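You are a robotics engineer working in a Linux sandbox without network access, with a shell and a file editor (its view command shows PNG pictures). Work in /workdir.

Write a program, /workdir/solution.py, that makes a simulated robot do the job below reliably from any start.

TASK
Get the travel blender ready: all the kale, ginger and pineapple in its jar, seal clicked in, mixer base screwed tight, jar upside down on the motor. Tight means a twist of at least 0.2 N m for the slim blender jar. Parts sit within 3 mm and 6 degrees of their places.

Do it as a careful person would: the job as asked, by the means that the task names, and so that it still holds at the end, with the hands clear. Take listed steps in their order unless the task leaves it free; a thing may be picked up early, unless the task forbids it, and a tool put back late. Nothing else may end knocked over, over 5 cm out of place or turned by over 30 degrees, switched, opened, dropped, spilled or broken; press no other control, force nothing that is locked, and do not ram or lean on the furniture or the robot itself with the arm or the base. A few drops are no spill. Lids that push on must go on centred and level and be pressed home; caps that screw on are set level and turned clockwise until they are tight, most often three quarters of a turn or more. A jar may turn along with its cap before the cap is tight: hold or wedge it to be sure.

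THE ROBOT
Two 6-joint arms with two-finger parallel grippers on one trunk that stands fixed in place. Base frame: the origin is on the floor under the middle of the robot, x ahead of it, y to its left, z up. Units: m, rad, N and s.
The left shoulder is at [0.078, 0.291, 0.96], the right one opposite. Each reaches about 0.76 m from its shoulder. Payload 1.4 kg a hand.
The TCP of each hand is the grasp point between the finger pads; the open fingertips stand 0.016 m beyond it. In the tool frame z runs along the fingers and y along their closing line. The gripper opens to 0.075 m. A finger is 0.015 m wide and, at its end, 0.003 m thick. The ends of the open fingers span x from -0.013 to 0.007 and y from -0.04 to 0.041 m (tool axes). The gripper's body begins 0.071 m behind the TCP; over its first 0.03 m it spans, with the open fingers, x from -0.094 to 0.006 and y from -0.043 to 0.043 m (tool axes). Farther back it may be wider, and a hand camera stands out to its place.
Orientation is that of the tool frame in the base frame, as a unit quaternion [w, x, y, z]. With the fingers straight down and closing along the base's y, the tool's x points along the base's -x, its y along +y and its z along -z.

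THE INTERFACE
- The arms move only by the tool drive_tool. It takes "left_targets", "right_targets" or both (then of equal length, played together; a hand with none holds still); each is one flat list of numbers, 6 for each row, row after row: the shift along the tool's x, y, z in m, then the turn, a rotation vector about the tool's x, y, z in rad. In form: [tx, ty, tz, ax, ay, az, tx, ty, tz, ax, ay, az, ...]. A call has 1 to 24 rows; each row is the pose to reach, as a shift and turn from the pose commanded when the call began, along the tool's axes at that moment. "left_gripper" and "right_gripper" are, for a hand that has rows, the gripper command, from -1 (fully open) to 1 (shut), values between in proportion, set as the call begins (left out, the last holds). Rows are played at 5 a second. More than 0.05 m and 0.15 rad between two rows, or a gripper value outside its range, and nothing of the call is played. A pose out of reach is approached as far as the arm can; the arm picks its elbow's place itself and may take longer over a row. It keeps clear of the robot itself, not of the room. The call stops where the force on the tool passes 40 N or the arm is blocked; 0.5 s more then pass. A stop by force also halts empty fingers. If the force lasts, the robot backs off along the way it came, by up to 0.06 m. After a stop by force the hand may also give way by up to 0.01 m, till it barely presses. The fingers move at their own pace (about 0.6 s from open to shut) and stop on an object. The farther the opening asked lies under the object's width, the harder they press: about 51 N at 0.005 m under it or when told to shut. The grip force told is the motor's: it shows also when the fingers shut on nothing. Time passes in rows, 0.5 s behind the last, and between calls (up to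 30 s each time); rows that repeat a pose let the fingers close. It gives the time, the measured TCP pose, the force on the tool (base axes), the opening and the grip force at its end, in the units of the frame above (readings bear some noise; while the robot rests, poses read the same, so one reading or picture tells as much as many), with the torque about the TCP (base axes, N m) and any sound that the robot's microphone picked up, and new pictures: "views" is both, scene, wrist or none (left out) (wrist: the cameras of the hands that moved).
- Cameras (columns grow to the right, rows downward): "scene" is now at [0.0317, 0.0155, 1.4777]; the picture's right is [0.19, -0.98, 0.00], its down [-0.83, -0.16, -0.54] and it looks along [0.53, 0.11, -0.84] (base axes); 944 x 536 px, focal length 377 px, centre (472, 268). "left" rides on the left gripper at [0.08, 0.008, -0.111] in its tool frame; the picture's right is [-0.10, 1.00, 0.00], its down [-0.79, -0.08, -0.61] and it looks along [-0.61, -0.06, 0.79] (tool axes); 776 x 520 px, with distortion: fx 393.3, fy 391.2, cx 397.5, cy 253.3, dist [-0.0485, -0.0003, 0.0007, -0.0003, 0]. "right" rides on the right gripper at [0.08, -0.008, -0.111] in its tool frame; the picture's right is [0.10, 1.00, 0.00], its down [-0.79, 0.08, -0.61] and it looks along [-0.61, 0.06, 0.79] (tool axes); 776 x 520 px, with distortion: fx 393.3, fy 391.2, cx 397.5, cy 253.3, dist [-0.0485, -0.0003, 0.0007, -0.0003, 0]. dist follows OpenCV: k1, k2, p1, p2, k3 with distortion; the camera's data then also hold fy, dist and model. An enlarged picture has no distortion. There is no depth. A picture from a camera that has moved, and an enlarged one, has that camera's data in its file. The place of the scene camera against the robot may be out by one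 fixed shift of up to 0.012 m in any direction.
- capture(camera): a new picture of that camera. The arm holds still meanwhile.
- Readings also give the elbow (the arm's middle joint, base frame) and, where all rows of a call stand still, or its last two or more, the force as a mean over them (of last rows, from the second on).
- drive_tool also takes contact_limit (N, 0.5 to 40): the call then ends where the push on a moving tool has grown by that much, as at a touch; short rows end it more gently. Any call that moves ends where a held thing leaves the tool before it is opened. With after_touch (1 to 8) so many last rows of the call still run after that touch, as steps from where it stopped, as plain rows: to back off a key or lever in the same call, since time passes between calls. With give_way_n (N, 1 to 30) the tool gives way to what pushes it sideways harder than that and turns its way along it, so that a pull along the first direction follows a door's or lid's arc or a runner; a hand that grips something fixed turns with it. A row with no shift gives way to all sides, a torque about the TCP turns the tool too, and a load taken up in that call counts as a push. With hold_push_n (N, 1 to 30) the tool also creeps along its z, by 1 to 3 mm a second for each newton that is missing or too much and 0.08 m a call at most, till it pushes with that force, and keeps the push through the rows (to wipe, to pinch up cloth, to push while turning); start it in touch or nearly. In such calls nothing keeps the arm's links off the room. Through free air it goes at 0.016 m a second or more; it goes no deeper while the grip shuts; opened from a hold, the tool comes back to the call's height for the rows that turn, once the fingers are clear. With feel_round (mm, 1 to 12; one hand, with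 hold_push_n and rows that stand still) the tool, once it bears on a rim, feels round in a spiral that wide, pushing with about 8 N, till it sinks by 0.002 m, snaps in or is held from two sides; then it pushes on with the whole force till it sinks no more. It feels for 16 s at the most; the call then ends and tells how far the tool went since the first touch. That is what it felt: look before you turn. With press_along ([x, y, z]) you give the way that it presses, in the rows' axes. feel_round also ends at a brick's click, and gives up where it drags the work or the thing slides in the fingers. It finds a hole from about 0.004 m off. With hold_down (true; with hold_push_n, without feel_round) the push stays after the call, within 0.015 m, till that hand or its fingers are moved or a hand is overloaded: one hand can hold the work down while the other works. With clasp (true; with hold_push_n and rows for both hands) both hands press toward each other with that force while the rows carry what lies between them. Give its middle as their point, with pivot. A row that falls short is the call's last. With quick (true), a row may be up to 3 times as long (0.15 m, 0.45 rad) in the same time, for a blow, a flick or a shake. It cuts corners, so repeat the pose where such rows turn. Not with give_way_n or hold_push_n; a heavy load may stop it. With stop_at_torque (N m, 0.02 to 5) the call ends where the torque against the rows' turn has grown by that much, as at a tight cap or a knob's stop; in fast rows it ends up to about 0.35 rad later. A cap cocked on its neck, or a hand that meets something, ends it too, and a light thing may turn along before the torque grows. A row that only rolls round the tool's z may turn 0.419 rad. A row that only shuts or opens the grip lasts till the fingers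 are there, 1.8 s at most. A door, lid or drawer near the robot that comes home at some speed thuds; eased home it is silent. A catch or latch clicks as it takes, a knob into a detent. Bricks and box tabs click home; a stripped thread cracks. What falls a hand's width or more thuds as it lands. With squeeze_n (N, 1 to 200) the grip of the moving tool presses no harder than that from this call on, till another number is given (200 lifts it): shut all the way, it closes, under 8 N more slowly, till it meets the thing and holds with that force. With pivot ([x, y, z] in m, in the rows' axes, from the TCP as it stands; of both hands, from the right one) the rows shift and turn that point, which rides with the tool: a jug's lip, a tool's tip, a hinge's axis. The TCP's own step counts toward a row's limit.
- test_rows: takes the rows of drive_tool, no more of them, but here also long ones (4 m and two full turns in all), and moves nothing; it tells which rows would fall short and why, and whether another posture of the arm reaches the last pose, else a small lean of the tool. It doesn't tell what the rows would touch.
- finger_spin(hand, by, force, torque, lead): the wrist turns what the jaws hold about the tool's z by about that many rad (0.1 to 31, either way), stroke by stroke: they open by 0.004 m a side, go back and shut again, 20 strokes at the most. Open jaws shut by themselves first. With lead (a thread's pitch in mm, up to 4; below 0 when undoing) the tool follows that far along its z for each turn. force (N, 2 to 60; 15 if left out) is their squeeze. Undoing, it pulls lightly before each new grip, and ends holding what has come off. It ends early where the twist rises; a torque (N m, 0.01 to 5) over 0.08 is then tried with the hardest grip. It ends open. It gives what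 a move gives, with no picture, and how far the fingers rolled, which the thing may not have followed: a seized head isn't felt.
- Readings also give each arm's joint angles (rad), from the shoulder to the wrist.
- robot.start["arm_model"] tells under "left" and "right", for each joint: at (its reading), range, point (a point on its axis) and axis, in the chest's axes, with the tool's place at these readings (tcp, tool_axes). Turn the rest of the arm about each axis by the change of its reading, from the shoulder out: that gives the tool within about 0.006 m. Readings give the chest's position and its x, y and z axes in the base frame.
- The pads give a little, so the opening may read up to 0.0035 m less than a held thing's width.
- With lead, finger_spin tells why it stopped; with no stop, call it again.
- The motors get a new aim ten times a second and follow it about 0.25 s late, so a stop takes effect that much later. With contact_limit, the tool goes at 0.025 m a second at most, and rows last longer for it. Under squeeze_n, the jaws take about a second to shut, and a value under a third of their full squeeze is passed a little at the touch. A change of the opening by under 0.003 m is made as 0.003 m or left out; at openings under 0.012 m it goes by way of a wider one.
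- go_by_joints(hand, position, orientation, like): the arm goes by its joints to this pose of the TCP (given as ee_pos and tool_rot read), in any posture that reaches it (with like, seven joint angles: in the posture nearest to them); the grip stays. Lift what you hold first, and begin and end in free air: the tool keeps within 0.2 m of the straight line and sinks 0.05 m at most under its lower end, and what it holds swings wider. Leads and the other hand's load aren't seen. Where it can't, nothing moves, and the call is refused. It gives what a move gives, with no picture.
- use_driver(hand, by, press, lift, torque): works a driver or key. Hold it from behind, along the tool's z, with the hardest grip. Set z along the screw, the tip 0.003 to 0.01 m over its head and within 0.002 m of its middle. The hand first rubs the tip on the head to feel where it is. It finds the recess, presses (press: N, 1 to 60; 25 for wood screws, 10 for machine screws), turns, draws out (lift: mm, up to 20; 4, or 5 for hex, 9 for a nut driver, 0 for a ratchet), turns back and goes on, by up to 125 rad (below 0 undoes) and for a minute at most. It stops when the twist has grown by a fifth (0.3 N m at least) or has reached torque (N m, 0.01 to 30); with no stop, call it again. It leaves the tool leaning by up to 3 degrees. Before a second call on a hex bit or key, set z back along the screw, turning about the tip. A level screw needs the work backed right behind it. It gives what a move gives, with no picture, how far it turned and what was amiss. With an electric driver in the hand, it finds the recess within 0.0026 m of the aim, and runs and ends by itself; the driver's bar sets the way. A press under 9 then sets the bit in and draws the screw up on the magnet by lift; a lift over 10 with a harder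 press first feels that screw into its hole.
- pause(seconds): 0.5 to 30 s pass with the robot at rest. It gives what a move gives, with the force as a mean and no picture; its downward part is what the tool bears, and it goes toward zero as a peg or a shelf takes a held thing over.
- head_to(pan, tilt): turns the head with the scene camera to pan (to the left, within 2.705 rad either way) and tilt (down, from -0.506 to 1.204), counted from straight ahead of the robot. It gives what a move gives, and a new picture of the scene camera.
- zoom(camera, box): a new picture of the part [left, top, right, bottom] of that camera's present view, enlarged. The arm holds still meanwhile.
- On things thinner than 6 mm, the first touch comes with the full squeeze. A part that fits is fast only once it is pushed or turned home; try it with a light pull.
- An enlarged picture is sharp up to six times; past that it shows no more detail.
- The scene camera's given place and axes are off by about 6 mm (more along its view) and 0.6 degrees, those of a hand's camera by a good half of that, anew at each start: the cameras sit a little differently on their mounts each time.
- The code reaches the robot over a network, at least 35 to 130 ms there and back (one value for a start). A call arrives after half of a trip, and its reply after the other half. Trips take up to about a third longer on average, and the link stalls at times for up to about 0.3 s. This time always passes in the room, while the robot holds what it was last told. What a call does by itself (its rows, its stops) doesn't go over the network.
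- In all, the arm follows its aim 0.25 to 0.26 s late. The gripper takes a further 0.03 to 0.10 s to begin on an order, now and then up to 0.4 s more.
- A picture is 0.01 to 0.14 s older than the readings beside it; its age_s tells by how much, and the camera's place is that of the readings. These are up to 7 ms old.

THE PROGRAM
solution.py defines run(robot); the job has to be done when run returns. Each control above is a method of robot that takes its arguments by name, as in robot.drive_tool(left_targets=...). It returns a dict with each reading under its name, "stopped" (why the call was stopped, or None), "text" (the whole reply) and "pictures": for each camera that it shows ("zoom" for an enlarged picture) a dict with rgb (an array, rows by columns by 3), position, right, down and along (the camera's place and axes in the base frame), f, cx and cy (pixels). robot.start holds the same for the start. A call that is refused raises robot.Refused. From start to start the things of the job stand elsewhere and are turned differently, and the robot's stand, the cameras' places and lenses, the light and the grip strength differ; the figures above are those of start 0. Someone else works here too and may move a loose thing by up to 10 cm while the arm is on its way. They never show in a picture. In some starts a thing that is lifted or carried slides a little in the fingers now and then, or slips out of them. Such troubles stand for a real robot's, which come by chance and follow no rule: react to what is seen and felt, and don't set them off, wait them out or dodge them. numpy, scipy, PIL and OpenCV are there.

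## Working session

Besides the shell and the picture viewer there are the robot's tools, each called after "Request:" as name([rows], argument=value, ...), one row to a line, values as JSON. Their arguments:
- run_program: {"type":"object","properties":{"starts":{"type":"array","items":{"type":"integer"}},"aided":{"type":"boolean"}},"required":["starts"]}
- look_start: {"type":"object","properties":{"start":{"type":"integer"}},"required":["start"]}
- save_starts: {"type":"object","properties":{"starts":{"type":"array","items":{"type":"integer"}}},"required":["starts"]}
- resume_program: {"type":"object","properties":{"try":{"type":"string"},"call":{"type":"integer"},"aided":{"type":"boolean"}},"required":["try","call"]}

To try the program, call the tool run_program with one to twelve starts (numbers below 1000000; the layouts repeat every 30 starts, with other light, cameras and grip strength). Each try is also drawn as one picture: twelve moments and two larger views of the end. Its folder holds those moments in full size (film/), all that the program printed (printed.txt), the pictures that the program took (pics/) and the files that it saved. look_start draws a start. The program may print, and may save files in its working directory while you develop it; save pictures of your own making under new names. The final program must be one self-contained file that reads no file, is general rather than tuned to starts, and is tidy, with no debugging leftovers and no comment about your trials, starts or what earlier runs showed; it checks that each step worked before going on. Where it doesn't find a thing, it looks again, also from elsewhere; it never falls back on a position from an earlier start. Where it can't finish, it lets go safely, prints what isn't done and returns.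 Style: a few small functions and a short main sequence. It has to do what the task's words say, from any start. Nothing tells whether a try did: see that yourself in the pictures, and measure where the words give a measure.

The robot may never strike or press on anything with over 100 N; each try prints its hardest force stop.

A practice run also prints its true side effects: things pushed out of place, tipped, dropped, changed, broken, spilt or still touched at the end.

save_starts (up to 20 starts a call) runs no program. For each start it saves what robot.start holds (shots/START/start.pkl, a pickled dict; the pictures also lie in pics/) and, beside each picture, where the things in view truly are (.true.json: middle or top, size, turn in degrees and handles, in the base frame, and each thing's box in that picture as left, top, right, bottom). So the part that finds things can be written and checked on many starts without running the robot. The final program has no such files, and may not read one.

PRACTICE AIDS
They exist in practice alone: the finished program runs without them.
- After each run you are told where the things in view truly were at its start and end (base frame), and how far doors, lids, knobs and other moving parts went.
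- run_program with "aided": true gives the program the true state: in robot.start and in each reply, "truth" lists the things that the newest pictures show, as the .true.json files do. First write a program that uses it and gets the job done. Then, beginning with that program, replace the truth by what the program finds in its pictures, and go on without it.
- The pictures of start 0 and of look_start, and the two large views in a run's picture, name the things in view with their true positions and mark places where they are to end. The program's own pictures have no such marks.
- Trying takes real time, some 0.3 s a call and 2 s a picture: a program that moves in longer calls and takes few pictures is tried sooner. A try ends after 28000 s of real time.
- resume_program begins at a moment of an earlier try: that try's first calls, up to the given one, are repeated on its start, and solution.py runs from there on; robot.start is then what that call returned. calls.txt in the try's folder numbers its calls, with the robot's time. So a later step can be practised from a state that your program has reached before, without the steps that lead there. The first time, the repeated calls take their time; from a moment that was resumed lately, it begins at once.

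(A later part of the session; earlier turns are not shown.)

```bash
cd /workdir/dev && mkdir -p bak7 && cp p[0-9]_*.py bak7/ && cat p1_geometry.py p2_views.py p3_outlines.py
```

```text
"""Gets the travel blender ready: food in the jar, seal clicked in, base screwed on, jar on the motor.

The head camera maps the grain of the table. Every picture of a hand camera is matched to that map,
which calibrates both arms and all three cameras; the things are then measured by their outlines.
"""
from collections import namedtuple
from contextlib import suppress
from functools import partial
from itertools import product

import cv2
import numpy as np
from scipy.ndimage import uniform_filter1d
from scipy.spatial.transform import Rotation

# ---------------------------------------------------------------- geometry and the arms' kinematics

UP = np.array([0.0, 0.0, 1.0])
SIDE = {"left": 1.0, "right": -1.0}
OTHER = {"left": "right", "right": "left"}
UPPER_ARM, FOREARM, FOREARM_BEND, WRIST_LINK = 0.264, 0.2522, 0.2402, 0.0739
WRIST_IN_TOOL = np.array([-0.0441, 0.0, -0.1663])
LOW = np.array([-2.583, -1.536, 0.035, -1.536, 0.035, -2.059])
HIGH = np.array([3.019, 2.059, 3.054, 1.536, 3.107, 2.059])
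PARK = np.array([0.0, -0.9, 2.0, 0.2, np.pi / 2, 0.0])
FULL_OPENING = 0.075
RANDOM = np.random.default_rng(0)


class Failed(Exception):
    """A step did not work."""


def norm(v):
    return np.linalg.norm(v, axis=-1)


def unit(v):
    return v / norm(v)[..., None]


def vector(x, y, z):
    return np.stack(np.broadcast_arrays(x, y, z), -1).astype(float)


def rot(v):
    v = np.array(v, float)
    return Rotation.from_rotvec(v.reshape(-1, 3)).as_matrix().reshape(v.shape[:-1] + (3, 3))


def rotvec(R):
    return Rotation.from_matrix(R.reshape(-1, 3, 3).copy()).as_rotvec().reshape(R.shape[:-2] + (3,))


def pose(R=np.eye(3), p=(0, 0, 0)):
    T = np.zeros(np.broadcast_shapes(R.shape[:-2], np.shape(p)[:-1]) + (4, 4))
    T[..., :3, :3], T[..., :3, 3], T[..., 3, 3] = R, p, 1
    return T


def shift(x=0.0, y=0.0, z=0.0):
    return pose(p=vector(x, y, z))


def twist(x, about=np.zeros(3)):
    """The pose that turns by x[:3] about a point and shifts by x[3:]."""
    R = rot(x[..., :3])
    return pose(R, about - R @ about + x[..., 3:])


def spin(angle):
    return pose(rot(vector(0, 0, angle)))


def nudge(T, x):
    """T turned about its own origin by x[:3] and shifted by x[3:], both in the base's axes."""
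    return pose(rot(x[..., :3]) @ T[..., :3, :3], T[..., :3, 3] + x[..., 3:])


def offset(A, B):
    """The nudge that takes B to A."""
    return np.concatenate([rotvec(A[..., :3, :3] @ np.swapaxes(B[..., :3, :3], -1, -2)), A[..., :3, 3] - B[..., :3, 3]], -1)


def bearing(v):
    return np.arctan2(v[..., 1], v[..., 0])


def apply(T, points):
    return np.asarray(points) @ np.swapaxes(T[..., :3, :3], -1, -2) + (T[:3, 3] if T.ndim == 2 else T[..., None, :3, 3])


inv = np.linalg.inv


def upside_down(height):
    return pose(rot([np.pi, 0, 0]), [0, 0, height])


def aim(heading, slant, roll=0.0):
    """Tool axes with the fingers `slant` from straight down toward `heading`, rolled about themselves."""
    return rot(vector(0, 0, heading)) @ rot(vector(0, np.pi - slant, 0)) @ rot(vector(0, 0, roll))


def between(A, B, count):
    """`count` evenly spaced poses on the straight way from A to B, ending with B."""
    return nudge(A, np.linspace(0, offset(B, A), count + 1)[1:])


def chain(hand, q):
    """The poses of the upper arm, the forearm, the wrist link and the tool at the joint angles q."""
    s, q = SIDE[hand], np.moveaxis(q, -1, 0)
    upper = pose(rot(vector(0, 0, -s * q[0])), [0.06, 0.3 * s, 0.96]) @ pose(rot(vector(0, q[1], 0)), [0.02, 0, 0])
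    fore = upper @ pose(rot(vector(0, q[2] - FOREARM_BEND, 0)), [0, 0, UPPER_ARM])
    wrist = fore @ pose(rot(vector(0, q[3] + FOREARM_BEND, 0)), [0, 0, FOREARM])
    swing = rot(vector(s * (np.pi / 2 - q[4]), 0, 0)) @ rot(vector(0, 0, -s * q[5]))
    return upper, fore, wrist, wrist @ pose(swing, [0, 0, WRIST_LINK]) @ pose(p=-WRIST_IN_TOOL)


def joints(hand, T):
    """The joint angles for tool poses, and the elbow's margin to full stretch (below 0: out of reach)."""
    s = SIDE[hand]
    wrist = T[..., :3, 3] + T[..., :3, :3] @ WRIST_IN_TOOL - [0.06, 0.3 * s, 0.96]
    heading = bearing(wrist)
    R = rot(vector(0, 0, -heading)) @ T[..., :3, :3]
    pitch = (np.arctan2(R[..., 0, 2], R[..., 2, 2]) + 1) % (2 * np.pi) - 1
    swing = np.arcsin(np.clip(R[..., 1, 2], -1, 1))
    roll = np.arctan2(R[..., 1, 0], R[..., 1, 1])
    x = norm(wrist[..., :2]) - 0.02 - WRIST_LINK * np.sin(pitch)
    z = wrist[..., 2] - WRIST_LINK * np.cos(pitch)
    cosine = (x * x + z * z - UPPER_ARM ** 2 - FOREARM ** 2) / (2 * UPPER_ARM * FOREARM)
    bend = np.arccos(np.clip(cosine, -1, 1))
    lift = np.arctan2(x, z) - np.arctan2(FOREARM * np.sin(bend), UPPER_ARM + FOREARM * np.cos(bend))
    elbow = bend + FOREARM_BEND
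    return np.stack([-s * heading, lift, elbow, pitch - lift - elbow, np.pi / 2 + s * swing, -s * roll], -1), 2 * (0.985 - cosine)

# ---------------------------------------------------------------- pictures

TABLE = 0.74


def blur(image, sigma):
    return cv2.GaussianBlur(image.astype(np.float32), (0, 0), sigma)


def grow(mask, radius):
    """The mask widened by so many pixels, or narrowed if the radius is below 0."""
    disc = cv2.getStructuringElement(cv2.MORPH_ELLIPSE, (2 * abs(radius) + 1,) * 2)
    return (cv2.dilate if radius > 0 else cv2.erode)(mask.astype(np.uint8), disc) > 0


def grid(low, high, step, z=TABLE):
    """Points that fill a level rectangle; rows run along x and columns along y."""
    return vector(np.arange(low[0], high[0], step)[:, None], np.arange(low[1], high[1], step), z)


def camera_pose(picture):
    return pose(rot(rotvec(np.transpose([picture[axis] for axis in ("right", "down", "along")]))), picture["position"])


def stitch(pictures):
    """One picture of the whole table from the head camera's picture and enlarged parts of it."""
    f, centre = pictures[-1]["f"], pictures[-1]["f"] * np.array([1.05, 0.5])
    rgb = np.zeros((*np.int32(2 * centre[::-1]), 3), np.uint8)
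    for part in pictures:
        k = f / part["f"]
        move = np.c_[k * np.eye(2), centre - 0.5 - k * (np.array([part["cx"], part["cy"]]) - 0.5)]
        cv2.warpAffine(part["rgb"], move, rgb.shape[1::-1], rgb, borderMode=cv2.BORDER_TRANSPARENT)
    return {"rgb": rgb, "f": f, "cx": centre[0], "cy": centre[1]}


def ramp(x, low, high):
    return np.clip((x - low) / (high - low), 0, 1)


def wood_colour(tint, typical):
    """The commonest tint near the typical one."""
    for radius in (0.2, 0.12, 0.08):
        typical = np.median(np.r_[tint[norm((tint - typical) * [1, 1.6]) < radius], [typical] * 300], 0)
    return typical


# Maps that make a material stand out, from log brightness and from yellowness and redness beside the table's wood.
MAPS = {
    "light": lambda light, yellow, red: light,
    "edge": lambda light, yellow, red: light / 0.12,
    "tan edge": lambda light, yellow, red: np.where(grow((abs(yellow) > 0.3) | (abs(red) > 0.17), 2), np.nan, light / 0.15),
    "tan": lambda light, yellow, red: np.where(grow((abs(yellow) > 0.3) | (abs(red) > 0.17), 2), np.nan, yellow / 0.06),
    "dark": lambda light, yellow, red: -light / 0.4,
    "haze": lambda light, yellow, red: np.where(grow((abs(yellow) > 0.33) | (abs(red) > 0.22), 1), np.nan, -yellow / 0.07),
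    "shade": lambda light, yellow, red: np.where(grow((yellow > -0.25) | (abs(red + 0.25) > 0.15) | (light < 4.1), 1), np.nan, -light / 0.1),
    "wood": lambda light, yellow, red: grow((abs(blur(yellow, 1.5)) < 0.16) & (abs(blur(red, 1.5)) < 0.08), -2),
    "grey": lambda light, yellow, red: ramp(yellow, -0.15, -0.35) * ramp(red, -0.45, -0.38),
    "green": lambda light, yellow, red: 2 * ramp(red, -0.05, -0.3) * ramp(yellow, -0.45, -0.3),
    "yellow": lambda light, yellow, red: 2 * ramp(yellow, 0.05, 0.35) * ramp(red, 0.2, 0.08),
    "teal": lambda light, yellow, red: 2 * ramp(red, -0.03, -0.35) * ramp(yellow, -0.1, -0.3),
    "deep teal": lambda light, yellow, red: 2 * ramp(red, -0.3, -0.6) * ramp(yellow, -0.35, -0.6),
    "orange": lambda light, yellow, red: 2 * ramp(red, 0.12, 0.45) * ramp(yellow, 0.0, 0.15),
}


class View:
    """A picture with its lens and the camera's pose."""

    def __init__(self, picture, T, wood=(0.54, 0.28)):
        self.T, self.rgb, self.maps = T, picture["rgb"], {}
        self.f = np.float32([picture["f"], picture.get("fy", picture["f"])])
        self.centre = np.float32([picture["cx"], picture["cy"]]) - 0.5
        self.dist = np.float32(picture.get("dist", np.zeros(5)))
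        r, g, b = cv2.split(blur(self.rgb, 0.7) + 6)
        yellow, red = np.log(r * g / b ** 2) / 2, np.log(r / g)
        self.wood = wood_colour(np.c_[yellow[::4, ::4].ravel(), red[::4, ::4].ravel()], wood).tolist()
        self.channels = np.log((r + g + b) / 3), yellow - self.wood[0], red - self.wood[1]

    def map(self, name):
        if name not in self.maps:
            self.maps = dict(list(self.maps.items())[-2:], **{name: np.asarray(MAPS[name](*self.channels), np.float32)})
        return self.maps[name]

    def project(self, points, T=None):
        into = np.float32(inv(self.T if T is None else T))
        x, y, z = (into[:3, :3] @ np.float32(points).reshape(-1, 3).T + into[:3, 3:]).reshape(3, *points.shape[:-1])
        x, y = x / np.maximum(z, 1e-4), y / np.maximum(z, 1e-4)
        if self.dist.any():
            k1, k2, p1, p2, _ = self.dist
            r2 = np.minimum(x * x + y * y, 3)
            k = 1 + k1 * r2 + k2 * r2 * r2 + 2 * p1 * y + 2 * p2 * x
            x, y = k * x + p2 * r2, k * y + p1 * r2
        return np.stack([x * self.f[0] + self.centre[0], y * self.f[1] + self.centre[1]], -1)

    def sample(self, name, points, T=None, outside=0.0):
        """A map's values where a two-dimensional array of points shows."""
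        return cv2.remap(self.map(name), self.project(points, T).clip(-9, 9999), None, cv2.INTER_LINEAR, borderValue=outside)
# ---------------------------------------------------------------- finding things by their outlines


def lathe(*profile):
    """Points on circles about z, each given as radius and height."""
    angles = np.linspace(0, 2 * np.pi, 48, endpoint=False)
    return np.concatenate([vector(r * np.cos(angles), r * np.sin(angles), z) for r, z in profile])


def block(x, y, z, rounding=0.0005, at=(0, 0, 0)):
    """Points on a box with rounded edges that stands on the given point."""
    ways = unit(np.mgrid[-5:6:2, -5:6:2, -5:6:2].reshape(3, -1).T)
    return np.sign(ways) * (vector(x, y, z) / 2 - rounding) + ways * rounding + [0, 0, z / 2] + at


BITE, BOARD = 0.023, 0.012
REST, PLATE, RAIL_LENGTH, RAIL_WIDTH, RAILS = 0.015, 0.004, 0.07, 0.008, (-0.012, 0.012)
RING_R, RING_HOLE, RING_H = 0.0266, 0.0209, 0.004
BASE_R, BASE_H, BASE_FLOOR, BLADE_H = 0.03, 0.036, 0.018, 0.029
JAR_R, JAR_H, NECK_R, NECK_H = 0.03, 0.155, 0.0265, 0.018
MOTOR_R, MOTOR_H, WELL_DEPTH = 0.048, 0.102, 0.02
BLENDER_H = JAR_H + BASE_FLOOR + RING_H
JAR, MOUTH = lathe((JAR_R - 0.002, 0), (JAR_R, 0.003), (JAR_R, JAR_H - NECK_H), (NECK_R, JAR_H)), lathe((NECK_R, JAR_H))

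# Each thing is a list of convex parts: points on it, the map in which it stands out, and its weight (below 0: a hole).
SHAPES = {
    "kale": [(block(0.024, 0.024, 0.024, 0.009), "green", 1)],
    "ginger": [(block(0.022, 0.021, 0.022, 0.009), name, weight) for name, weight in (("tan edge", 1), ("tan", 0.5))],
    "pineapple": [(block(BITE, BITE, BITE, 0.0025), "yellow", 1)],
    "ring": [(lathe((RING_R, 0), (RING_R, RING_H)), "orange", 1), (lathe((RING_HOLE - 0.001, RING_H / 2)), "orange", -0.5)],
    "base": [(lathe((BASE_R - 0.0015, 0), (BASE_R - 0.0005, BASE_H)), "teal", 1)],
    "jar": [(JAR * [0.93, 0.93, 1], "haze", 1), (JAR, "edge", 0.7), (lathe((0.028, JAR_H)), "haze", 0.5), (lathe((0.023, JAR_H)), "haze", -0.4)],
    "blender": [(lathe((BASE_R, BLENDER_H - BASE_H), (BASE_R - 0.001, BLENDER_H - 0.001)), "deep teal", 1), (JAR, "edge", 0.5)],
    "motor": [(lathe((0.0388, 0.081), (0.0367, MOTOR_H)), "dark", 1), (lathe((MOTOR_R, 0), (MOTOR_R, 0.008), (0.0367, MOTOR_H)), "dark", 0.7)],
    "rest": [(block(0.072, 0.08, PLATE), "edge", 1)] + [(block(RAIL_LENGTH, RAIL_WIDTH, REST - PLATE, at=(0, y, PLATE)), "edge", 1) for y in RAILS],
    "board": [(np.concatenate([lathe((0.015, 0), (0.015, BOARD)) + (x, y, 0) for x in (-0.1, 0.1) for y in (-0.06, 0.06)]), "edge", 1)],
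}
JAR_FROM_CLOSE_BY = [(JAR, "haze", 1), (JAR, "edge", 0.7), (MOUTH, "haze", 0.7), (MOUTH, "edge", 0.7), (JAR * [0.93, 0.93, 1], "shade", 1)]


def outline(cloud, eye, count):
    """Evenly spread points on the silhouette of a convex cloud, and the outward direction at each."""
    rays = cloud - eye
    axes = np.linalg.svd(rays.mean(0)[None])[2]
    flat = rays @ axes[1:].T / abs(rays @ axes[:1].T)
    hull = cv2.convexHull(flat.astype(np.float32), returnPoints=False)[:, 0]
    hull = np.r_[hull, hull[0]]
    length = np.r_[0, np.cumsum(norm(np.diff(flat[hull], axis=0)))]
    along = np.linspace(0, length[-1], count, endpoint=False)
    points = np.transpose([np.interp(along, length, c) for c in cloud[hull].T])
    out = unit(np.cross(np.diff(cloud[hull], axis=0)[np.searchsorted(length, along, "right") - 1], points - eye))
    return points, out * np.sign(np.sum(out * (points - cloud.mean(0))))


def contrast(view, shape, T, poses, width=0.0, count=80):
    """How well the picture shows the shape's outline, as it is at T, at each of the poses: from 0 to 1."""
    eye = apply(inv(T), view.T[:3, 3])
    total = 0
    for cloud, name, weight in shape:
        points, out = outline(cloud, eye, count)
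        out *= np.maximum(width, 1.8 * norm(points - eye) / view.f[0])[:, None]
        step = np.subtract(*(view.sample(name, apply(poses, points + side * out), outside=np.nan) for side in (-1, 1)))
        step = np.tanh(np.nan_to_num(step))
        if name == "edge":
            step = uniform_filter1d(step, count // 10, mode="wrap")
        total = total + weight * (abs(step) if "edge" in name else step).mean(-1)
    return total / sum(abs(part[2]) for part in shape)


def fit(views, shape, T, spread, frame=None):
    """The score and the pose near T at which the outline suits the views best. The spread is that of turns and shifts in the frame."""
    frame = shift(*apply(T, shape[0][0].mean(0))) if frame is None else frame
    x, scatter, inside = np.zeros(6), np.array(spread, float), inv(frame) @ T
    for _ in range(9):
        tries = x + scatter * RANDOM.normal(size=(100 * np.count_nonzero(spread), 6))
        poses = frame @ twist(tries) @ inside
        width = 0.6 * apply(poses, shape[0][0].mean(0)[None]).std(0).max()
        scores = np.mean([contrast(view, shape, T, poses, width) for view in views], 0) - 0.002 * norm(tries / np.add(spread, 1e-9)) ** 2
        best = tries[np.argsort(-scores)[:len(tries) // 12]]
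        x, scatter = best.mean(0), np.minimum(0.35 * scatter + best.std(0), 0.8 * scatter)
        T = frame @ twist(x) @ inside
    return np.mean([contrast(view, shape, T, T[None]) for view in views]), T


def search(view, kind, spots, count=1, yaws=None, posture=np.eye(4)):
    """The best few places among the spots for a thing, as score and pose, the best first."""
    shape, eye = SHAPES[kind], view.T[:3, 3]
    poses = shift(*spots.T) @ spin(bearing(spots - eye) if yaws is None else RANDOM.uniform(*yaws, len(spots))) @ posture
    middle = poses[norm(spots - spots.mean(0)).argmin()]
    scores = np.concatenate([contrast(view, shape, middle, part, 0.004, 32) for part in np.array_split(poses, len(poses) // 9000 + 1)])
    found = []
    while len(found) < count + 2 and scores.max() > 0.08:
        best = scores.argmax()
        found.append(fit([view], shape, poses[best], [0, 0, 0 if yaws is None else np.ptp(yaws) / 5, 0.004, 0.004, 0]))
        scores[norm(spots - spots[best]) < 0.02] = 0
    return sorted(found, key=lambda f: -f[0])[:count]
```

```bash
cd /workdir/dev && cat p4_room.py p5_calibration.py
```

```text
# ---------------------------------------------------------------- the table and what stands round it

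MAP_LOW, MAP_HIGH, MAP_STEP = (0.1, -0.8), (1.0, 0.7), 0.0015


def box(T, low, high, corner=0.0):
    """A box with rounded upright edges, by its corners in the frame T: the way into its own frame, its half size, the rounding."""
    return inv(T @ shift(*np.add(low, high) / 2)), np.subtract(high, low) / 2, corner


def box_distance(points, into, half, corner):
    local = (into[:3, :3] @ points.reshape(-1, 3).T + into[:3, 3:]).reshape(3, *points.shape[:-1])
    x, y, z = abs(local[0]) - half[0] + corner, abs(local[1]) - half[1] + corner, abs(local[2]) - half[2]
    level = np.sqrt(x.clip(0) ** 2 + y.clip(0) ** 2) + np.maximum(x, y).clip(max=0) - corner
    return np.sqrt(level.clip(0) ** 2 + z.clip(0) ** 2) + np.maximum(level, z).clip(max=0)


def largest(mask):
    _, labels, stats, _ = cv2.connectedComponentsWithStats(mask.astype(np.uint8))
    return labels == 1 + np.r_[stats[1:, 4], 0].argmax()


def grain(light, mask, fine, coarse):
    """The pattern of the wood between two scales."""
    mask = mask.astype(np.float32)
    fine, coarse = (blur(light * mask, s) / (blur(mask, s) + 1e-4) for s in (fine, coarse))
    return np.tanh((fine - coarse) / 0.03) * mask


def plank_direction(points, pattern):
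    """The heading across the planks: seen from there the pattern lines up best."""
    headings = np.arange(-1.2, 1.2, 0.004)
    lines = [np.bincount(np.int32((points[:, :2] @ [np.cos(h), np.sin(h)] + 2) / 0.003), pattern) for h in headings]
    return headings[np.argmax([np.sum(line ** 2) for line in lines])]


def find_leaflets(feet, frame):
    """Boxes for the leaning leaflets, from points where paper starts behind wood."""
    boxes, angles = [], np.arange(-0.4, 0.4, 0.01)
    turns = frame @ spin(angles)
    while len(feet) > 40 and len(boxes) < 4:
        depth = np.rint(apply(inv(turns), feet)[..., 0] / 0.006).astype(int)
        votes = np.array([np.bincount(d.clip(0, 299), minlength=300) for d in depth])
        votes[(abs(angles) > 0.06)[:, None] & (votes < 100)] = 0
        k, at = np.unravel_index(votes.argmax(), votes.shape)
        if votes[k, at] < 40:
            break
        ends = np.percentile(apply(inv(turns[k]), feet[depth[k] == at])[:, 1], [2, 98])
        sheet = turns[k] @ shift(at * 0.006) @ pose(rot([0, 0.45, 0]))
        boxes.append(box(sheet, (-0.003, ends[0] - 0.02, 0), (0.2, ends[1] + 0.02, 0.3)))
        feet = feet[abs(depth[k] - at) > 3]
    return boxes


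class Room:
    """The table, the walls, the leaflets, the pack and the chopping board, as the head camera shows them."""

    def __init__(self, view):
        ground = grid(MAP_LOW, MAP_HIGH, MAP_STEP)
        wood = view.sample("wood", ground) > 0.9
        top = largest(grow(grow(wood, -4), 4))
        pattern = grain(view.sample("light", ground), top, 1.5, 8)
        self.frame = shift(z=TABLE) @ spin(plank_direction(ground[top][::3], pattern[top][::3]))
        (self.front, right), (back, _) = np.percentile(apply(inv(self.frame), ground[top])[:, :2], [0.02, 99.98], 0)
        self.table = box(self.frame, (self.front, right, -0.2), (back, 2, 0))
        self.boxes = [box(self.frame, (-2, right - 0.5, -1), (2, right - 0.003, 2)), box(self.frame, (back, -2, -1), (2, 2, 2))]
        inside = box_distance(ground - 0.1 * UP, *self.table) < -0.004
        grey = grow(grow(view.sample("grey", ground) > 0.5, -8), 8)
        before = view.sample("grey", ground - 0.012 * self.frame[:3, 0]) < 0.3
        self.leaflets = find_leaflets(ground[grey & ~grow(grey, -1) & before & inside], self.frame)
        self.boxes += self.leaflets
        pack = ground[largest(view.sample("yellow", ground + 0.036 * UP) * inside * self.is_open(ground) > 1)]
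        if len(pack) > 900:
            (x, y), size, angle = cv2.minAreaRect(pack[:, :2].astype(np.float32))
            half = np.add(size, 0.03) / 2
            self.boxes.append(box(shift(x, y, TABLE) @ spin(np.radians(angle)), (*-half, 0), (*half, 0.038)))
        self.board = self.find_board(view)
        self.wood_round = cv2.distanceTransform(np.uint8(grow(grow(top, 12), -12)), cv2.DIST_L2, 3) * MAP_STEP
        self.ground = self.surface(ground).astype(np.float32)
        self.bare = inside & (abs(box_distance(ground, *self.board)) > 0.012) & self.is_open(ground)

    def is_open(self, points):
        """Whether the points of the table's plane lie on it, clear of what stands there for good."""
        clear = np.min([box_distance(points, *b) for b in self.boxes], 0) > 0.008
        return clear & (box_distance(points - 0.1 * UP, *self.table) < 0)

    def find_board(self, view):
        spots = self.spots(0.003, 0.07)
        yaw = bearing(self.frame[:3, 1])
        _, T = search(view, "board", spots[spots[:, 0] < 0.65], 5, (yaw - 0.2, yaw + 0.2))[0]
        return box(T, (-0.115, -0.075, -0.1), (0.115, 0.075, BOARD), 0.015)

    def spots(self, step=0.004, margin=0.01):
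        """Places where something may stand."""
        points = grid(MAP_LOW, MAP_HIGH, step).reshape(-1, 3)
        return points[self.is_open(points) & (box_distance(points - 0.1 * UP, *self.table) < -margin)]

    def inset(self, points):
        """How far the points lie behind the table's front edge."""
        return apply(inv(self.frame), points)[..., 0] - self.front

    def flat_round(self, points):
        """How far bare, level wood reaches round the points."""
        cells = np.clip(np.int32((points[..., :2] - MAP_LOW) / MAP_STEP), 0, np.subtract(self.wood_round.shape, 1))
        points = points * [1, 1, 0] + (TABLE - 0.045) * UP
        edges = abs(box_distance(points, *self.board)), -box_distance(points - 0.055 * UP, *self.table) - 0.02
        return np.min([*edges, self.wood_round[cells[..., 0], cells[..., 1]]], 0)

    def surface(self, points):
        """The points moved down or up onto the table or the board."""
        points = points * [1, 1, 0] + TABLE * UP
        return points + (box_distance(points, *self.board) < 0)[..., None] * BOARD * UP
# ---------------------------------------------------------------- calibration by the grain of the table

SLACK = np.repeat([0.003, 0.0007], 3)
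HEAD_SPREAD = np.repeat([0.008, 0.006], 3)
ARM_SPREAD = np.r_[0.008, 0.01, 0.01, 0.05, 0.05, 0.05, np.repeat([0.004, 0.0025, 0.004], 3), 0.01, 0.003, 0.003]
TIP_CORNERS = np.array([[0.005, -0.0396, 0.016], [0.005, 0.0396, 0.016]])


def patterns(views, poses, ground, bare, scales):
    """The grain on the ground as each view shows it, and where both see bare wood."""
    for view, T in zip(views, poses):
        bare = bare & (view.sample("wood", ground, T) > 0.99)
    return *(grain(view.sample("light", ground, T), bare, *scales) for view, T in zip(views, poses)), bare


def align_roughly(view, head, guesses, ground, bare):
    """The guess of the camera's pose that suits the head camera's map best, shifted along the table to fit."""
    ground, bare, margin = ground[::2, ::2], bare[::2, ::2], 14
    mapped = np.pad(patterns([head], [head.T], ground, bare, (1, 4))[0], margin)
    found = []
    for T in guesses:
        seen, mask = patterns([view], [T], ground, bare, (1, 4))
        scores = cv2.matchTemplate(mapped, seen, cv2.TM_CCORR) / np.sqrt(mask.sum() + 1)
        steps = np.subtract(np.unravel_index(scores.argmax(), scores.shape), margin)
        found.append((scores.max(), shift(*steps * 2 * MAP_STEP) @ T))
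    return max(found, key=lambda f: f[0])[1]


def align(view, head, T, ground, bare):
    """The poses of both cameras at which their pictures of the grain agree, the weights of that finding, and its quality."""
    poses, stiffness = np.array([T, head.T]), np.diag(np.repeat([100, 300, 400, 600], 3))
    for scales in [(3, 9)] * 3 + [(2, 6)] * 3 + [(1.1, 4)] * 6:
        a, b, mask = patterns([view, head], poses, ground, bare, scales)
        a, b = (p / np.sqrt(blur(p * p, 9) + 1e-3) for p in (a, b))
        likeness = blur(a * b, 9)
        used = grow(mask, -1) & (likeness > 0)
        gx, gy = (g[used] for g in np.gradient((a + b) / 2, MAP_STEP))
        columns = []
        for sign, pose_ in zip((1, -1), poses):
            ray = ground[used] - pose_[:3, 3]
            slope = sign * vector(gx, gy, -(gx * ray[:, 0] + gy * ray[:, 1]) / ray[:, 2])
            columns += [np.cross(ray, slope), slope]
        weight = (likeness / np.sqrt(1 + (a - b) ** 2))[used, None] / 4
        J, miss = np.hstack(columns) * weight, (a - b)[used] * weight[:, 0]
        poses = nudge(poses, 1.5 * np.linalg.solve(J.T @ J + stiffness ** 2, J.T @ miss).reshape(2, 6))
    weights = np.linalg.qr(np.r_[np.c_[J[:, :6], J], np.eye(18)[:6] / SLACK[:, None], np.zeros((12, 18))], mode="r")[6:, 6:]
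    return poses, weights, np.sum(likeness[mask]) / (mask.sum() + 1500)


def find_fingertips(views, mount):
    """The rays to the open fingers' outermost corners, which are dark in all the pictures."""
    light, lens = np.percentile([view.map("light") for view in views], 70, 0), views[0]
    tips = []
    for u, v in np.int32(lens.project(TIP_CORNERS, mount)):
        patch = cv2.resize(np.exp(light[v - 25:v + 25, u - 25:u + 25]), None, fx=4, fy=4)
        rows, columns = np.nonzero(largest(patch < np.percentile(patch, [3, 70]).mean()))
        end = rows < rows.min() + 12
        tips.append(np.array([columns[end].mean(), rows[end].mean() - 7]) / 4 + (u - 25.375, v - 25.375))
    return cv2.undistortPoints((np.array(tips)[:, None] - lens.centre) / lens.f, np.eye(3), lens.dist)[:, 0]


class Calibration:
    """The errors of the head camera's place and, for each arm, of its joints, its camera's mount and its stand."""

    def __init__(self, head, mounts):
        self.nominal_head, self.mounts, self.matches = head, mounts, {hand: [] for hand in SIDE}
        self.fingertips = {}
        self.spread = np.r_[HEAD_SPREAD, ARM_SPREAD, ARM_SPREAD]
        self.x = self.prior = 0 * self.spread
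        self.covariance = np.diag(self.spread ** 2)

    def errors(self, hand, x=None):
        joint, mount, stand = np.reshape((self.x if x is None else x)[6:], (2, 3, 6))[int(hand == "right")]
        return joint, twist(mount), twist(stand, np.array([0.06, 0.3 * SIDE[hand], 0.96]))

    def head(self, x=None):
        return nudge(self.nominal_head, (self.x if x is None else x)[:6])

    def links(self, hand, q, x=None):
        joint, _, stand = self.errors(hand, x)
        return [stand @ link for link in chain(hand, q + joint)]

    def camera(self, hand, q, x=None):
        return self.links(hand, q, x)[-1] @ self.mounts[hand] @ self.errors(hand, x)[1]

    def joints(self, hand, T):
        """The joint readings at which the tool is truly at T, and the least margin to a joint's limit."""
        joint, _, stand = self.errors(hand)
        q, stretch = joints(hand, inv(stand) @ T)
        q = q - joint
        return q, np.minimum(np.minimum(q - LOW, HIGH - q).min(-1), stretch)

    def misfit(self, x):
        misses = [(x - self.prior) / self.spread]
        for hand in SIDE:
            if self.matches[hand]:
                q, poses, weights = map(np.array, zip(*self.matches[hand]))
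                miss = np.einsum("nij,nj->ni", weights, np.c_[offset(self.camera(hand, q, x), poses[:, 0]), offset(self.head(x), poses[:, 1])])
                misses.append((miss / (1 + np.sum(miss ** 2, 1, keepdims=True) / 25) ** 0.25).ravel())
        for hand, rays in self.fingertips.items():
            tips = apply(inv(self.mounts[hand] @ self.errors(hand, x)[1]), TIP_CORNERS)
            misses.append((tips[:, :2] / tips[:, 2:] - rays).ravel() / 0.0018)
        return np.concatenate(misses)

    def add(self, hand, q, view, head, room):
        """Matches a picture of a hand camera to the head camera's map. If it fits, learns from it and gives the camera's pose."""
        near = room.bare & (view.sample("wood", room.ground) > 0) & (norm(room.ground - view.T[:3, 3]) < 0.5)
        if near.sum() < 2000:
            return None
        window = tuple(slice(i.min(), i.max()) for i in np.nonzero(grow(near, 12)))
        ground, bare = room.ground[window], room.bare[window]
        draws = RANDOM.multivariate_normal(self.x, self.covariance, (40, 20, 8, 2)[min(len(self.matches[hand]), 3)])
        T = align_roughly(view, head, [view.T] + [self.camera(hand, q, x) for x in draws], ground, bare)
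        poses, weights, quality = align(view, head, T, ground, bare)
        if quality < 0.3:
            return None
        self.matches[hand].append((q, poses, weights))
        self.adjust()
        T = self.camera(hand, q)
        miss = weights @ np.r_[offset(T, poses[0]), offset(self.head(), poses[1])]
        if norm(miss) < 7:
            return nudge(T, -SLACK ** 2 * (weights[:, :6].T @ miss))
        print("outlier match", norm(miss))  # debug
        if len(self.matches[hand]) > len(OUTLOOKS):
            self.matches[hand].pop()
            self.adjust()
        return None

    def adjust(self):
        for _ in range(3):
            miss = self.misfit(self.x)
            J = np.transpose([self.misfit(self.x + step) - miss for step in 1e-6 * np.eye(len(self.x))]) / 1e-6
            self.covariance = inv(J.T @ J)
            self.x = self.x - self.covariance @ J.T @ miss

    def fix_head(self):
        """From now on the head camera's pose stays, so that places once measured stay true."""
        self.prior[:6], self.spread[:6] = self.x[:6], 1e-6
```

```bash
cd /workdir/dev && cat p6_motion.py
```

```text
# ---------------------------------------------------------------- moving without touching anything

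# Spheres (x, y, z, radius) round a finger, from its pad outward, and round the hand and the links of the arm.
FINGER = np.array([[0.004, 0.002, 0.0105, 0.0025], [-0.004, 0.002, 0.0105, 0.0025], [-0.002, 0.003, 0.002, 0.007], [-0.001, 0.005, -0.013, 0.007],
                   [-0.013, 0.004, -0.013, 0.007], [-0.004, 0.008, -0.028, 0.01], [-0.022, 0.007, -0.028, 0.01], [-0.006, 0.014, -0.045, 0.013],
                   [-0.034, 0.012, -0.045, 0.013], [-0.006, 0.012, -0.063, 0.013], [-0.006, 0.032, -0.063, 0.013], [-0.035, 0.03, -0.063, 0.015],
                   [-0.056, 0.012, -0.061, 0.014], [-0.056, 0.03, -0.063, 0.014], [-0.08, 0.008, -0.065, 0.015], [-0.08, 0.028, -0.065, 0.015],
                   [-0.032, 0.022, -0.044, 0.013], [-0.052, 0.016, -0.047, 0.013]])
PALM = np.array([[x, y, -0.082, 0.018] for x in (-0.01, -0.044, -0.078) for y in (-0.03, 0, 0.03)]
                + [[-0.078, 0, -0.1, 0.024], [-0.044, 0, -0.11, 0.037], [-0.044, 0, -0.14, 0.037], [0.01, 0, -0.121, 0.013],
                   [0.035, 0, -0.121, 0.013], [0.06, 0, -0.121, 0.013], [0.086, 0, -0.119, 0.021]])
LINKS = (np.array([[0, 0, z, 0.05] for z in (0.22, 0.264)]),
         np.array([[0, 0, z, 0.048] for z in (0.06, 0.12, 0.18, 0.252)]),
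         np.array([[0, 0, 0.035, 0.042], [0, 0, 0.074, 0.045], [-0.04, 0, 0.074, 0.045], [-0.075, 0, 0.074, 0.043]]))
TRUNK = [box(np.eye(4), (-0.3, -0.43, 0.76), (0.162, 0.43, 0.875))] + [box(shift(0.06, y), (-0.067, -0.067, 0.87), (0.067, 0.067, 1.045), 0.067) for y in (-0.3, 0.3)]
FOOD = {"kale": 3, "pineapple": 3, "ginger": 1}
REST_PARTS = ("plate", "rail")
SIZES = {"kale": (0.016, BITE), "ginger": (0.015, BITE), "pineapple": (0.016, BITE), "ring": (RING_R, RING_H),
         "plate": (0.052, PLATE), "rail": (RAIL_WIDTH / 2, REST),
         "base": (BASE_R, BASE_H), "jar": (JAR_R, JAR_H), "motor": (0.044, MOTOR_H), "blender": (JAR_R, BLENDER_H)}


class Thing:
    """Something to handle, with the pose of the middle of its foot: in the base frame or, while it is held, in the tool's."""

    def __init__(self, kind, T):
        self.kind, self.T, (self.radius, self.height) = kind, T, SIZES[kind]

    @property
    def at(self):
        return self.T[:3, 3]

    @property
    def middle(self):
        return apply(self.T, self.height / 2 * UP)

    @property
    def upright(self):
        return self.T[2, 2] > 0.9

    @property
    def lies(self):
        return abs(self.T[2, 2]) < 0.9

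    def box(self):
        half = (RAIL_LENGTH / 2 if self.kind == "rail" else self.radius, self.radius)
        return box(self.T, (*np.negative(half), 0), (*half, self.height), self.radius)

    def spheres(self):
        r = min(self.height / 2, 0.012)
        points = lathe(*[(max(self.radius - r, 0), z) for z in np.linspace(r, self.height - r, int(self.height / 0.03) + 1)])[::8]
        return np.c_[apply(self.T, points), np.full(len(points), r)]


def steps_along(hand, path, pace):
    """Postures along a path of postures, so close together that each can be a row."""
    steps = []
    for a, b in zip(path, path[1:]):
        moves = chain(hand, np.linspace(a, b, 9))[-1]
        size = 8 * (norm(offset(moves[1:], moves[:-1]).reshape(-1, 2, 3)) / [0.13, 0.04]).max()
        steps += list(np.linspace(a, b, int(max(size, abs(b - a).max() / 0.18) / pace) + 2)[1:])
    return steps


class Rig:
    """The robot, with its calibration and what it knows of the things round it."""

    def __init__(self, robot):
        self.robot, self.state = robot, dict(robot.start)
        mounts = {hand: inv(chain(hand, self.q(hand))[-1]) @ camera_pose(robot.start["pictures"][hand]) for hand in SIDE}
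        self.calibration = Calibration(None, mounts)
        self.room, self.head, self.lens, self.wood, self.heard = None, None, None, {}, ""
        self.things, self.remembered, self.doubted, self.upset, self.held = [], [], [], set(), dict.fromkeys(SIDE)
        self.expected = {"motor": 1, "jar": 1, "base": 1, "ring": 1, **FOOD}

    def do(self, control, **arguments):
        try:
            reply = getattr(self.robot, control)(**arguments)
        except self.robot.Refused as refusal:
            raise Failed(f"{control} was refused: {refusal}") from refusal
        self.state.update(reply)
        self.heard += str(reply.get("heard", ""))
        return reply

    def all(self, *kinds):
        return [thing for thing in self.things if thing.kind in kinds]

    def the(self, *kinds):
        if not self.all(*kinds):
            raise Failed(f"the {kinds[0]} was not found")
        return self.all(*kinds)[0]

    def q(self, hand):
        return np.delete(self.state[hand + "_joint angles"], 2)

    def tool(self, hand):
        return self.calibration.links(hand, self.q(hand))[-1]

    def carried(self, hand):
        """The held thing as it lies in the base frame."""
        return Thing(self.held[hand].kind, self.tool(hand) @ self.held[hand].T)

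    def opening(self, hand):
        return self.state[hand + "_opening"]

    def holds(self, hand):
        return self.held[hand] is not None and self.opening(hand) > GRIPS[self.held[hand].kind].width / 2

    def spheres(self, hand, q, opening=None, ignore=()):
        """The centres and radii of the spheres round an arm and its load at the postures q."""
        finger = FINGER + [0, (self.opening(hand) if opening is None else opening) / 2, 0, 0]
        load = [self.held[hand].spheres()] if self.held[hand] not in (None, *ignore) else []
        parts = [*LINKS, np.concatenate([PALM, finger, finger * [1, -1, 1, 1], *load])]
        centres = [apply(T, part[:, :3]) for T, part in zip(self.calibration.links(hand, q), parts)]
        return np.concatenate(centres, -2), np.concatenate(parts)[:, 3]

    def gaps(self, hand, q, opening=None, ignore=(), other=None):
        """How far each sphere keeps from everything, with the other arm where it is or at `other`; and the radii."""
        points, radii = self.spheres(hand, q, opening, ignore)
        boxes = [self.room.table, self.room.board, *TRUNK, *self.room.boxes] + [t.box() for t in self.things if t not in ignore]
        others, sizes = self.spheres(OTHER[hand], self.q(OTHER[hand]) if other is None else other, None, ignore)
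        squares = norm(points)[..., None] ** 2 + norm(others)[..., None, :] ** 2 - 2 * points @ np.swapaxes(others, -1, -2)
        return np.min([box_distance(points, *b) for b in boxes] + [(np.sqrt(abs(squares)) - sizes).min(-1)], 0) - radii, radii

    def clearance(self, hand, q):
        return self.gaps(hand, q)[0].min(-1)

    def ease(self, hand, poses):
        """How far the joints keep from their limits at all the poses in each column: 1 at best, below 0 out of reach."""
        return np.minimum(self.calibration.joints(hand, np.array(poses))[1].min(0) / 0.2, 1)

    def comfort(self, hand, poses, opening=None, ignore=(), other=PARK, limit=1.0):
        """Like `ease`, but also counts the room round the arm. Only some hundred of the likeliest columns are rated."""
        score = np.minimum(self.ease(hand, poses), limit)
        tried = np.argsort(-score - RANDOM.uniform(0, 0.5 * np.clip(score.max(), 0, 1), len(score)))[:250]
        rated, other = np.full(len(score), -99.0), np.broadcast_to(other, (len(score), 6))[tried]
        for stage in poses:
            gaps, radii = self.gaps(hand, self.calibration.joints(hand, stage[tried])[0], opening, ignore, other)
            score[tried] = np.minimum(score[tried], (gaps / np.minimum(0.7 * radii, 0.02)).min(-1))
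        rated[tried] = score[tried]
        return rated

    def route(self, hand, goal, margin=0.015):
        """A short path of postures to the goal that keeps the margin from everything or, failing that, somewhat less."""
        start = self.q(hand)
        needed = np.minimum(self.clearance(hand, np.array([start, goal])) - 0.003, margin)

        def is_free(a, b):
            q = np.linspace(a, b, int(abs(b - a).max() / 0.025) + 2)
            rising = [least + 0.04 * norm(q - end) for least, end in zip(needed, (start, goal))]
            return all(self.clearance(hand, q) > np.minimum(margin, np.minimum(*rising)))

        if is_free(start, goal):
            return [goal]
        swerve = RANDOM.normal(size=(400, 6)) * RANDOM.uniform(0.05, 0.6, (400, 1)) * [1, 1, 1, 0.2, 0.2, 0.2]
        swerve[:, 3] -= swerve[:, 1] + swerve[:, 2]
        stops = np.clip(start + RANDOM.uniform(-0.2, 1.2, (400, 1)).clip(0, 1) * (goal - start) + swerve, LOW, HIGH)
        stops = stops[self.clearance(hand, stops) > margin + 0.005]
        firsts, lasts = [], []
        for stop in sorted(stops, key=lambda q: norm(q - start) + norm(q - goal))[:120]:
            first, last = is_free(start, stop), is_free(stop, goal)
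            firsts, lasts = firsts + [stop] * first, lasts + [stop] * last
            pairs = [(stop, b) for b in lasts[-6:] if first] + [(a, stop) for a in firsts[-6:] if last]
            for a, b in sorted(pairs, key=lambda pair: norm(pair[0] - pair[1])):
                if is_free(a, b):
                    return [a, goal] if a is b else [a, b, goal]
        if margin < 0.008:
            raise Failed(f"there is no free way for the {hand} arm")
        return self.route(hand, goal, margin - 0.004)

    def rows(self, hand, poses, opening=None, **options):
        """One call of drive_tool, with the poses given in the tool's own frame."""
        options[hand + "_targets"] = np.c_[poses[:, :3, 3], rotvec(poses[:, :3, :3])].ravel().tolist()
        if opening is not None:
            options[hand + "_gripper"] = float(np.clip(1 - 2 * opening / FULL_OPENING, -1, 1))
        reply = self.do("drive_tool", **options)
        if "left the tool" in str(reply["stopped"]):
            if self.held[hand]:
                self.held[hand] = None
                raise Failed(f"the {hand} hand lost its hold")
            reply["stopped"] = None
        return reply

    def follow(self, hand, path, pace=1.0, **options):
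        """Drives through the postures; fails where the arm is stopped or falls short."""
        while len(path):
            steps = steps_along(hand, [self.q(hand), *path], pace)
            reply = self.rows(hand, inv(chain(hand, self.q(hand))[-1]) @ chain(hand, np.array(steps[:24]))[-1], **options)
            if reply["stopped"]:
                raise Failed(f"the {hand} arm was stopped: {reply['stopped']}")
            if norm((self.tool(hand) - self.calibration.links(hand, steps[:24][-1])[-1])[:3, 3]) > 0.035:
                raise Failed(f"the {hand} arm fell short")
            path, pace = steps[24:], 1.1

    def travel(self, hand, goal, opening=None):
        """Moves on a free path to a posture or a pose of the tool."""
        if opening is not None and abs(opening - self.opening(hand)) > 0.003:
            self.grip(hand, opening)
        self.follow(hand, self.route(hand, goal if goal.ndim == 1 else self.calibration.joints(hand, goal)[0]))

    def line(self, hand, A, B):
        """The postures on the straight way from A to B."""
        q, margin = self.calibration.joints(hand, between(A, B, int((norm(offset(B, A).reshape(2, 3)) / [0.1, 0.02]).max()) + 1))
        if margin.min() < -0.03:
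            raise Failed(f"the {hand} arm cannot reach")
        return q

    def move(self, hand, T, pace=1.0, within=None, **options):
        """Moves the tool straight to T and, if asked, corrects until it is within so many metres of it (in all, or along x, y and z)."""
        self.follow(hand, self.line(hand, self.tool(hand), T), pace, **options)
        for share in (1, 0.7, 0.6, 0.5, 0.5) if within else ():
            miss = offset(T, self.tool(hand))
            if norm(miss / np.r_[[10 * np.max(within)] * 3, np.broadcast_to(within, 3)]) > 1:
                self.follow(hand, self.line(hand, self.tool(hand), nudge(self.tool(hand), share * miss)))

    def press(self, hand, force, **options):
        """Lowers the tool till it bears down with that force and sinks no more."""
        for _ in range(5):
            before = self.tool(hand)
            self.rows(hand, np.tile(np.eye(4), (12, 1, 1)), hold_push_n=force, press_along=(-before[2, :3]).tolist(), **options)
            if options or before[2, 3] - self.tool(hand)[2, 3] < 0.005:
                break

    def grip(self, hand, opening, force=200):
        self.rows(hand, np.eye(4)[None], opening, squeeze_n=force)
        return self.opening(hand)
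```

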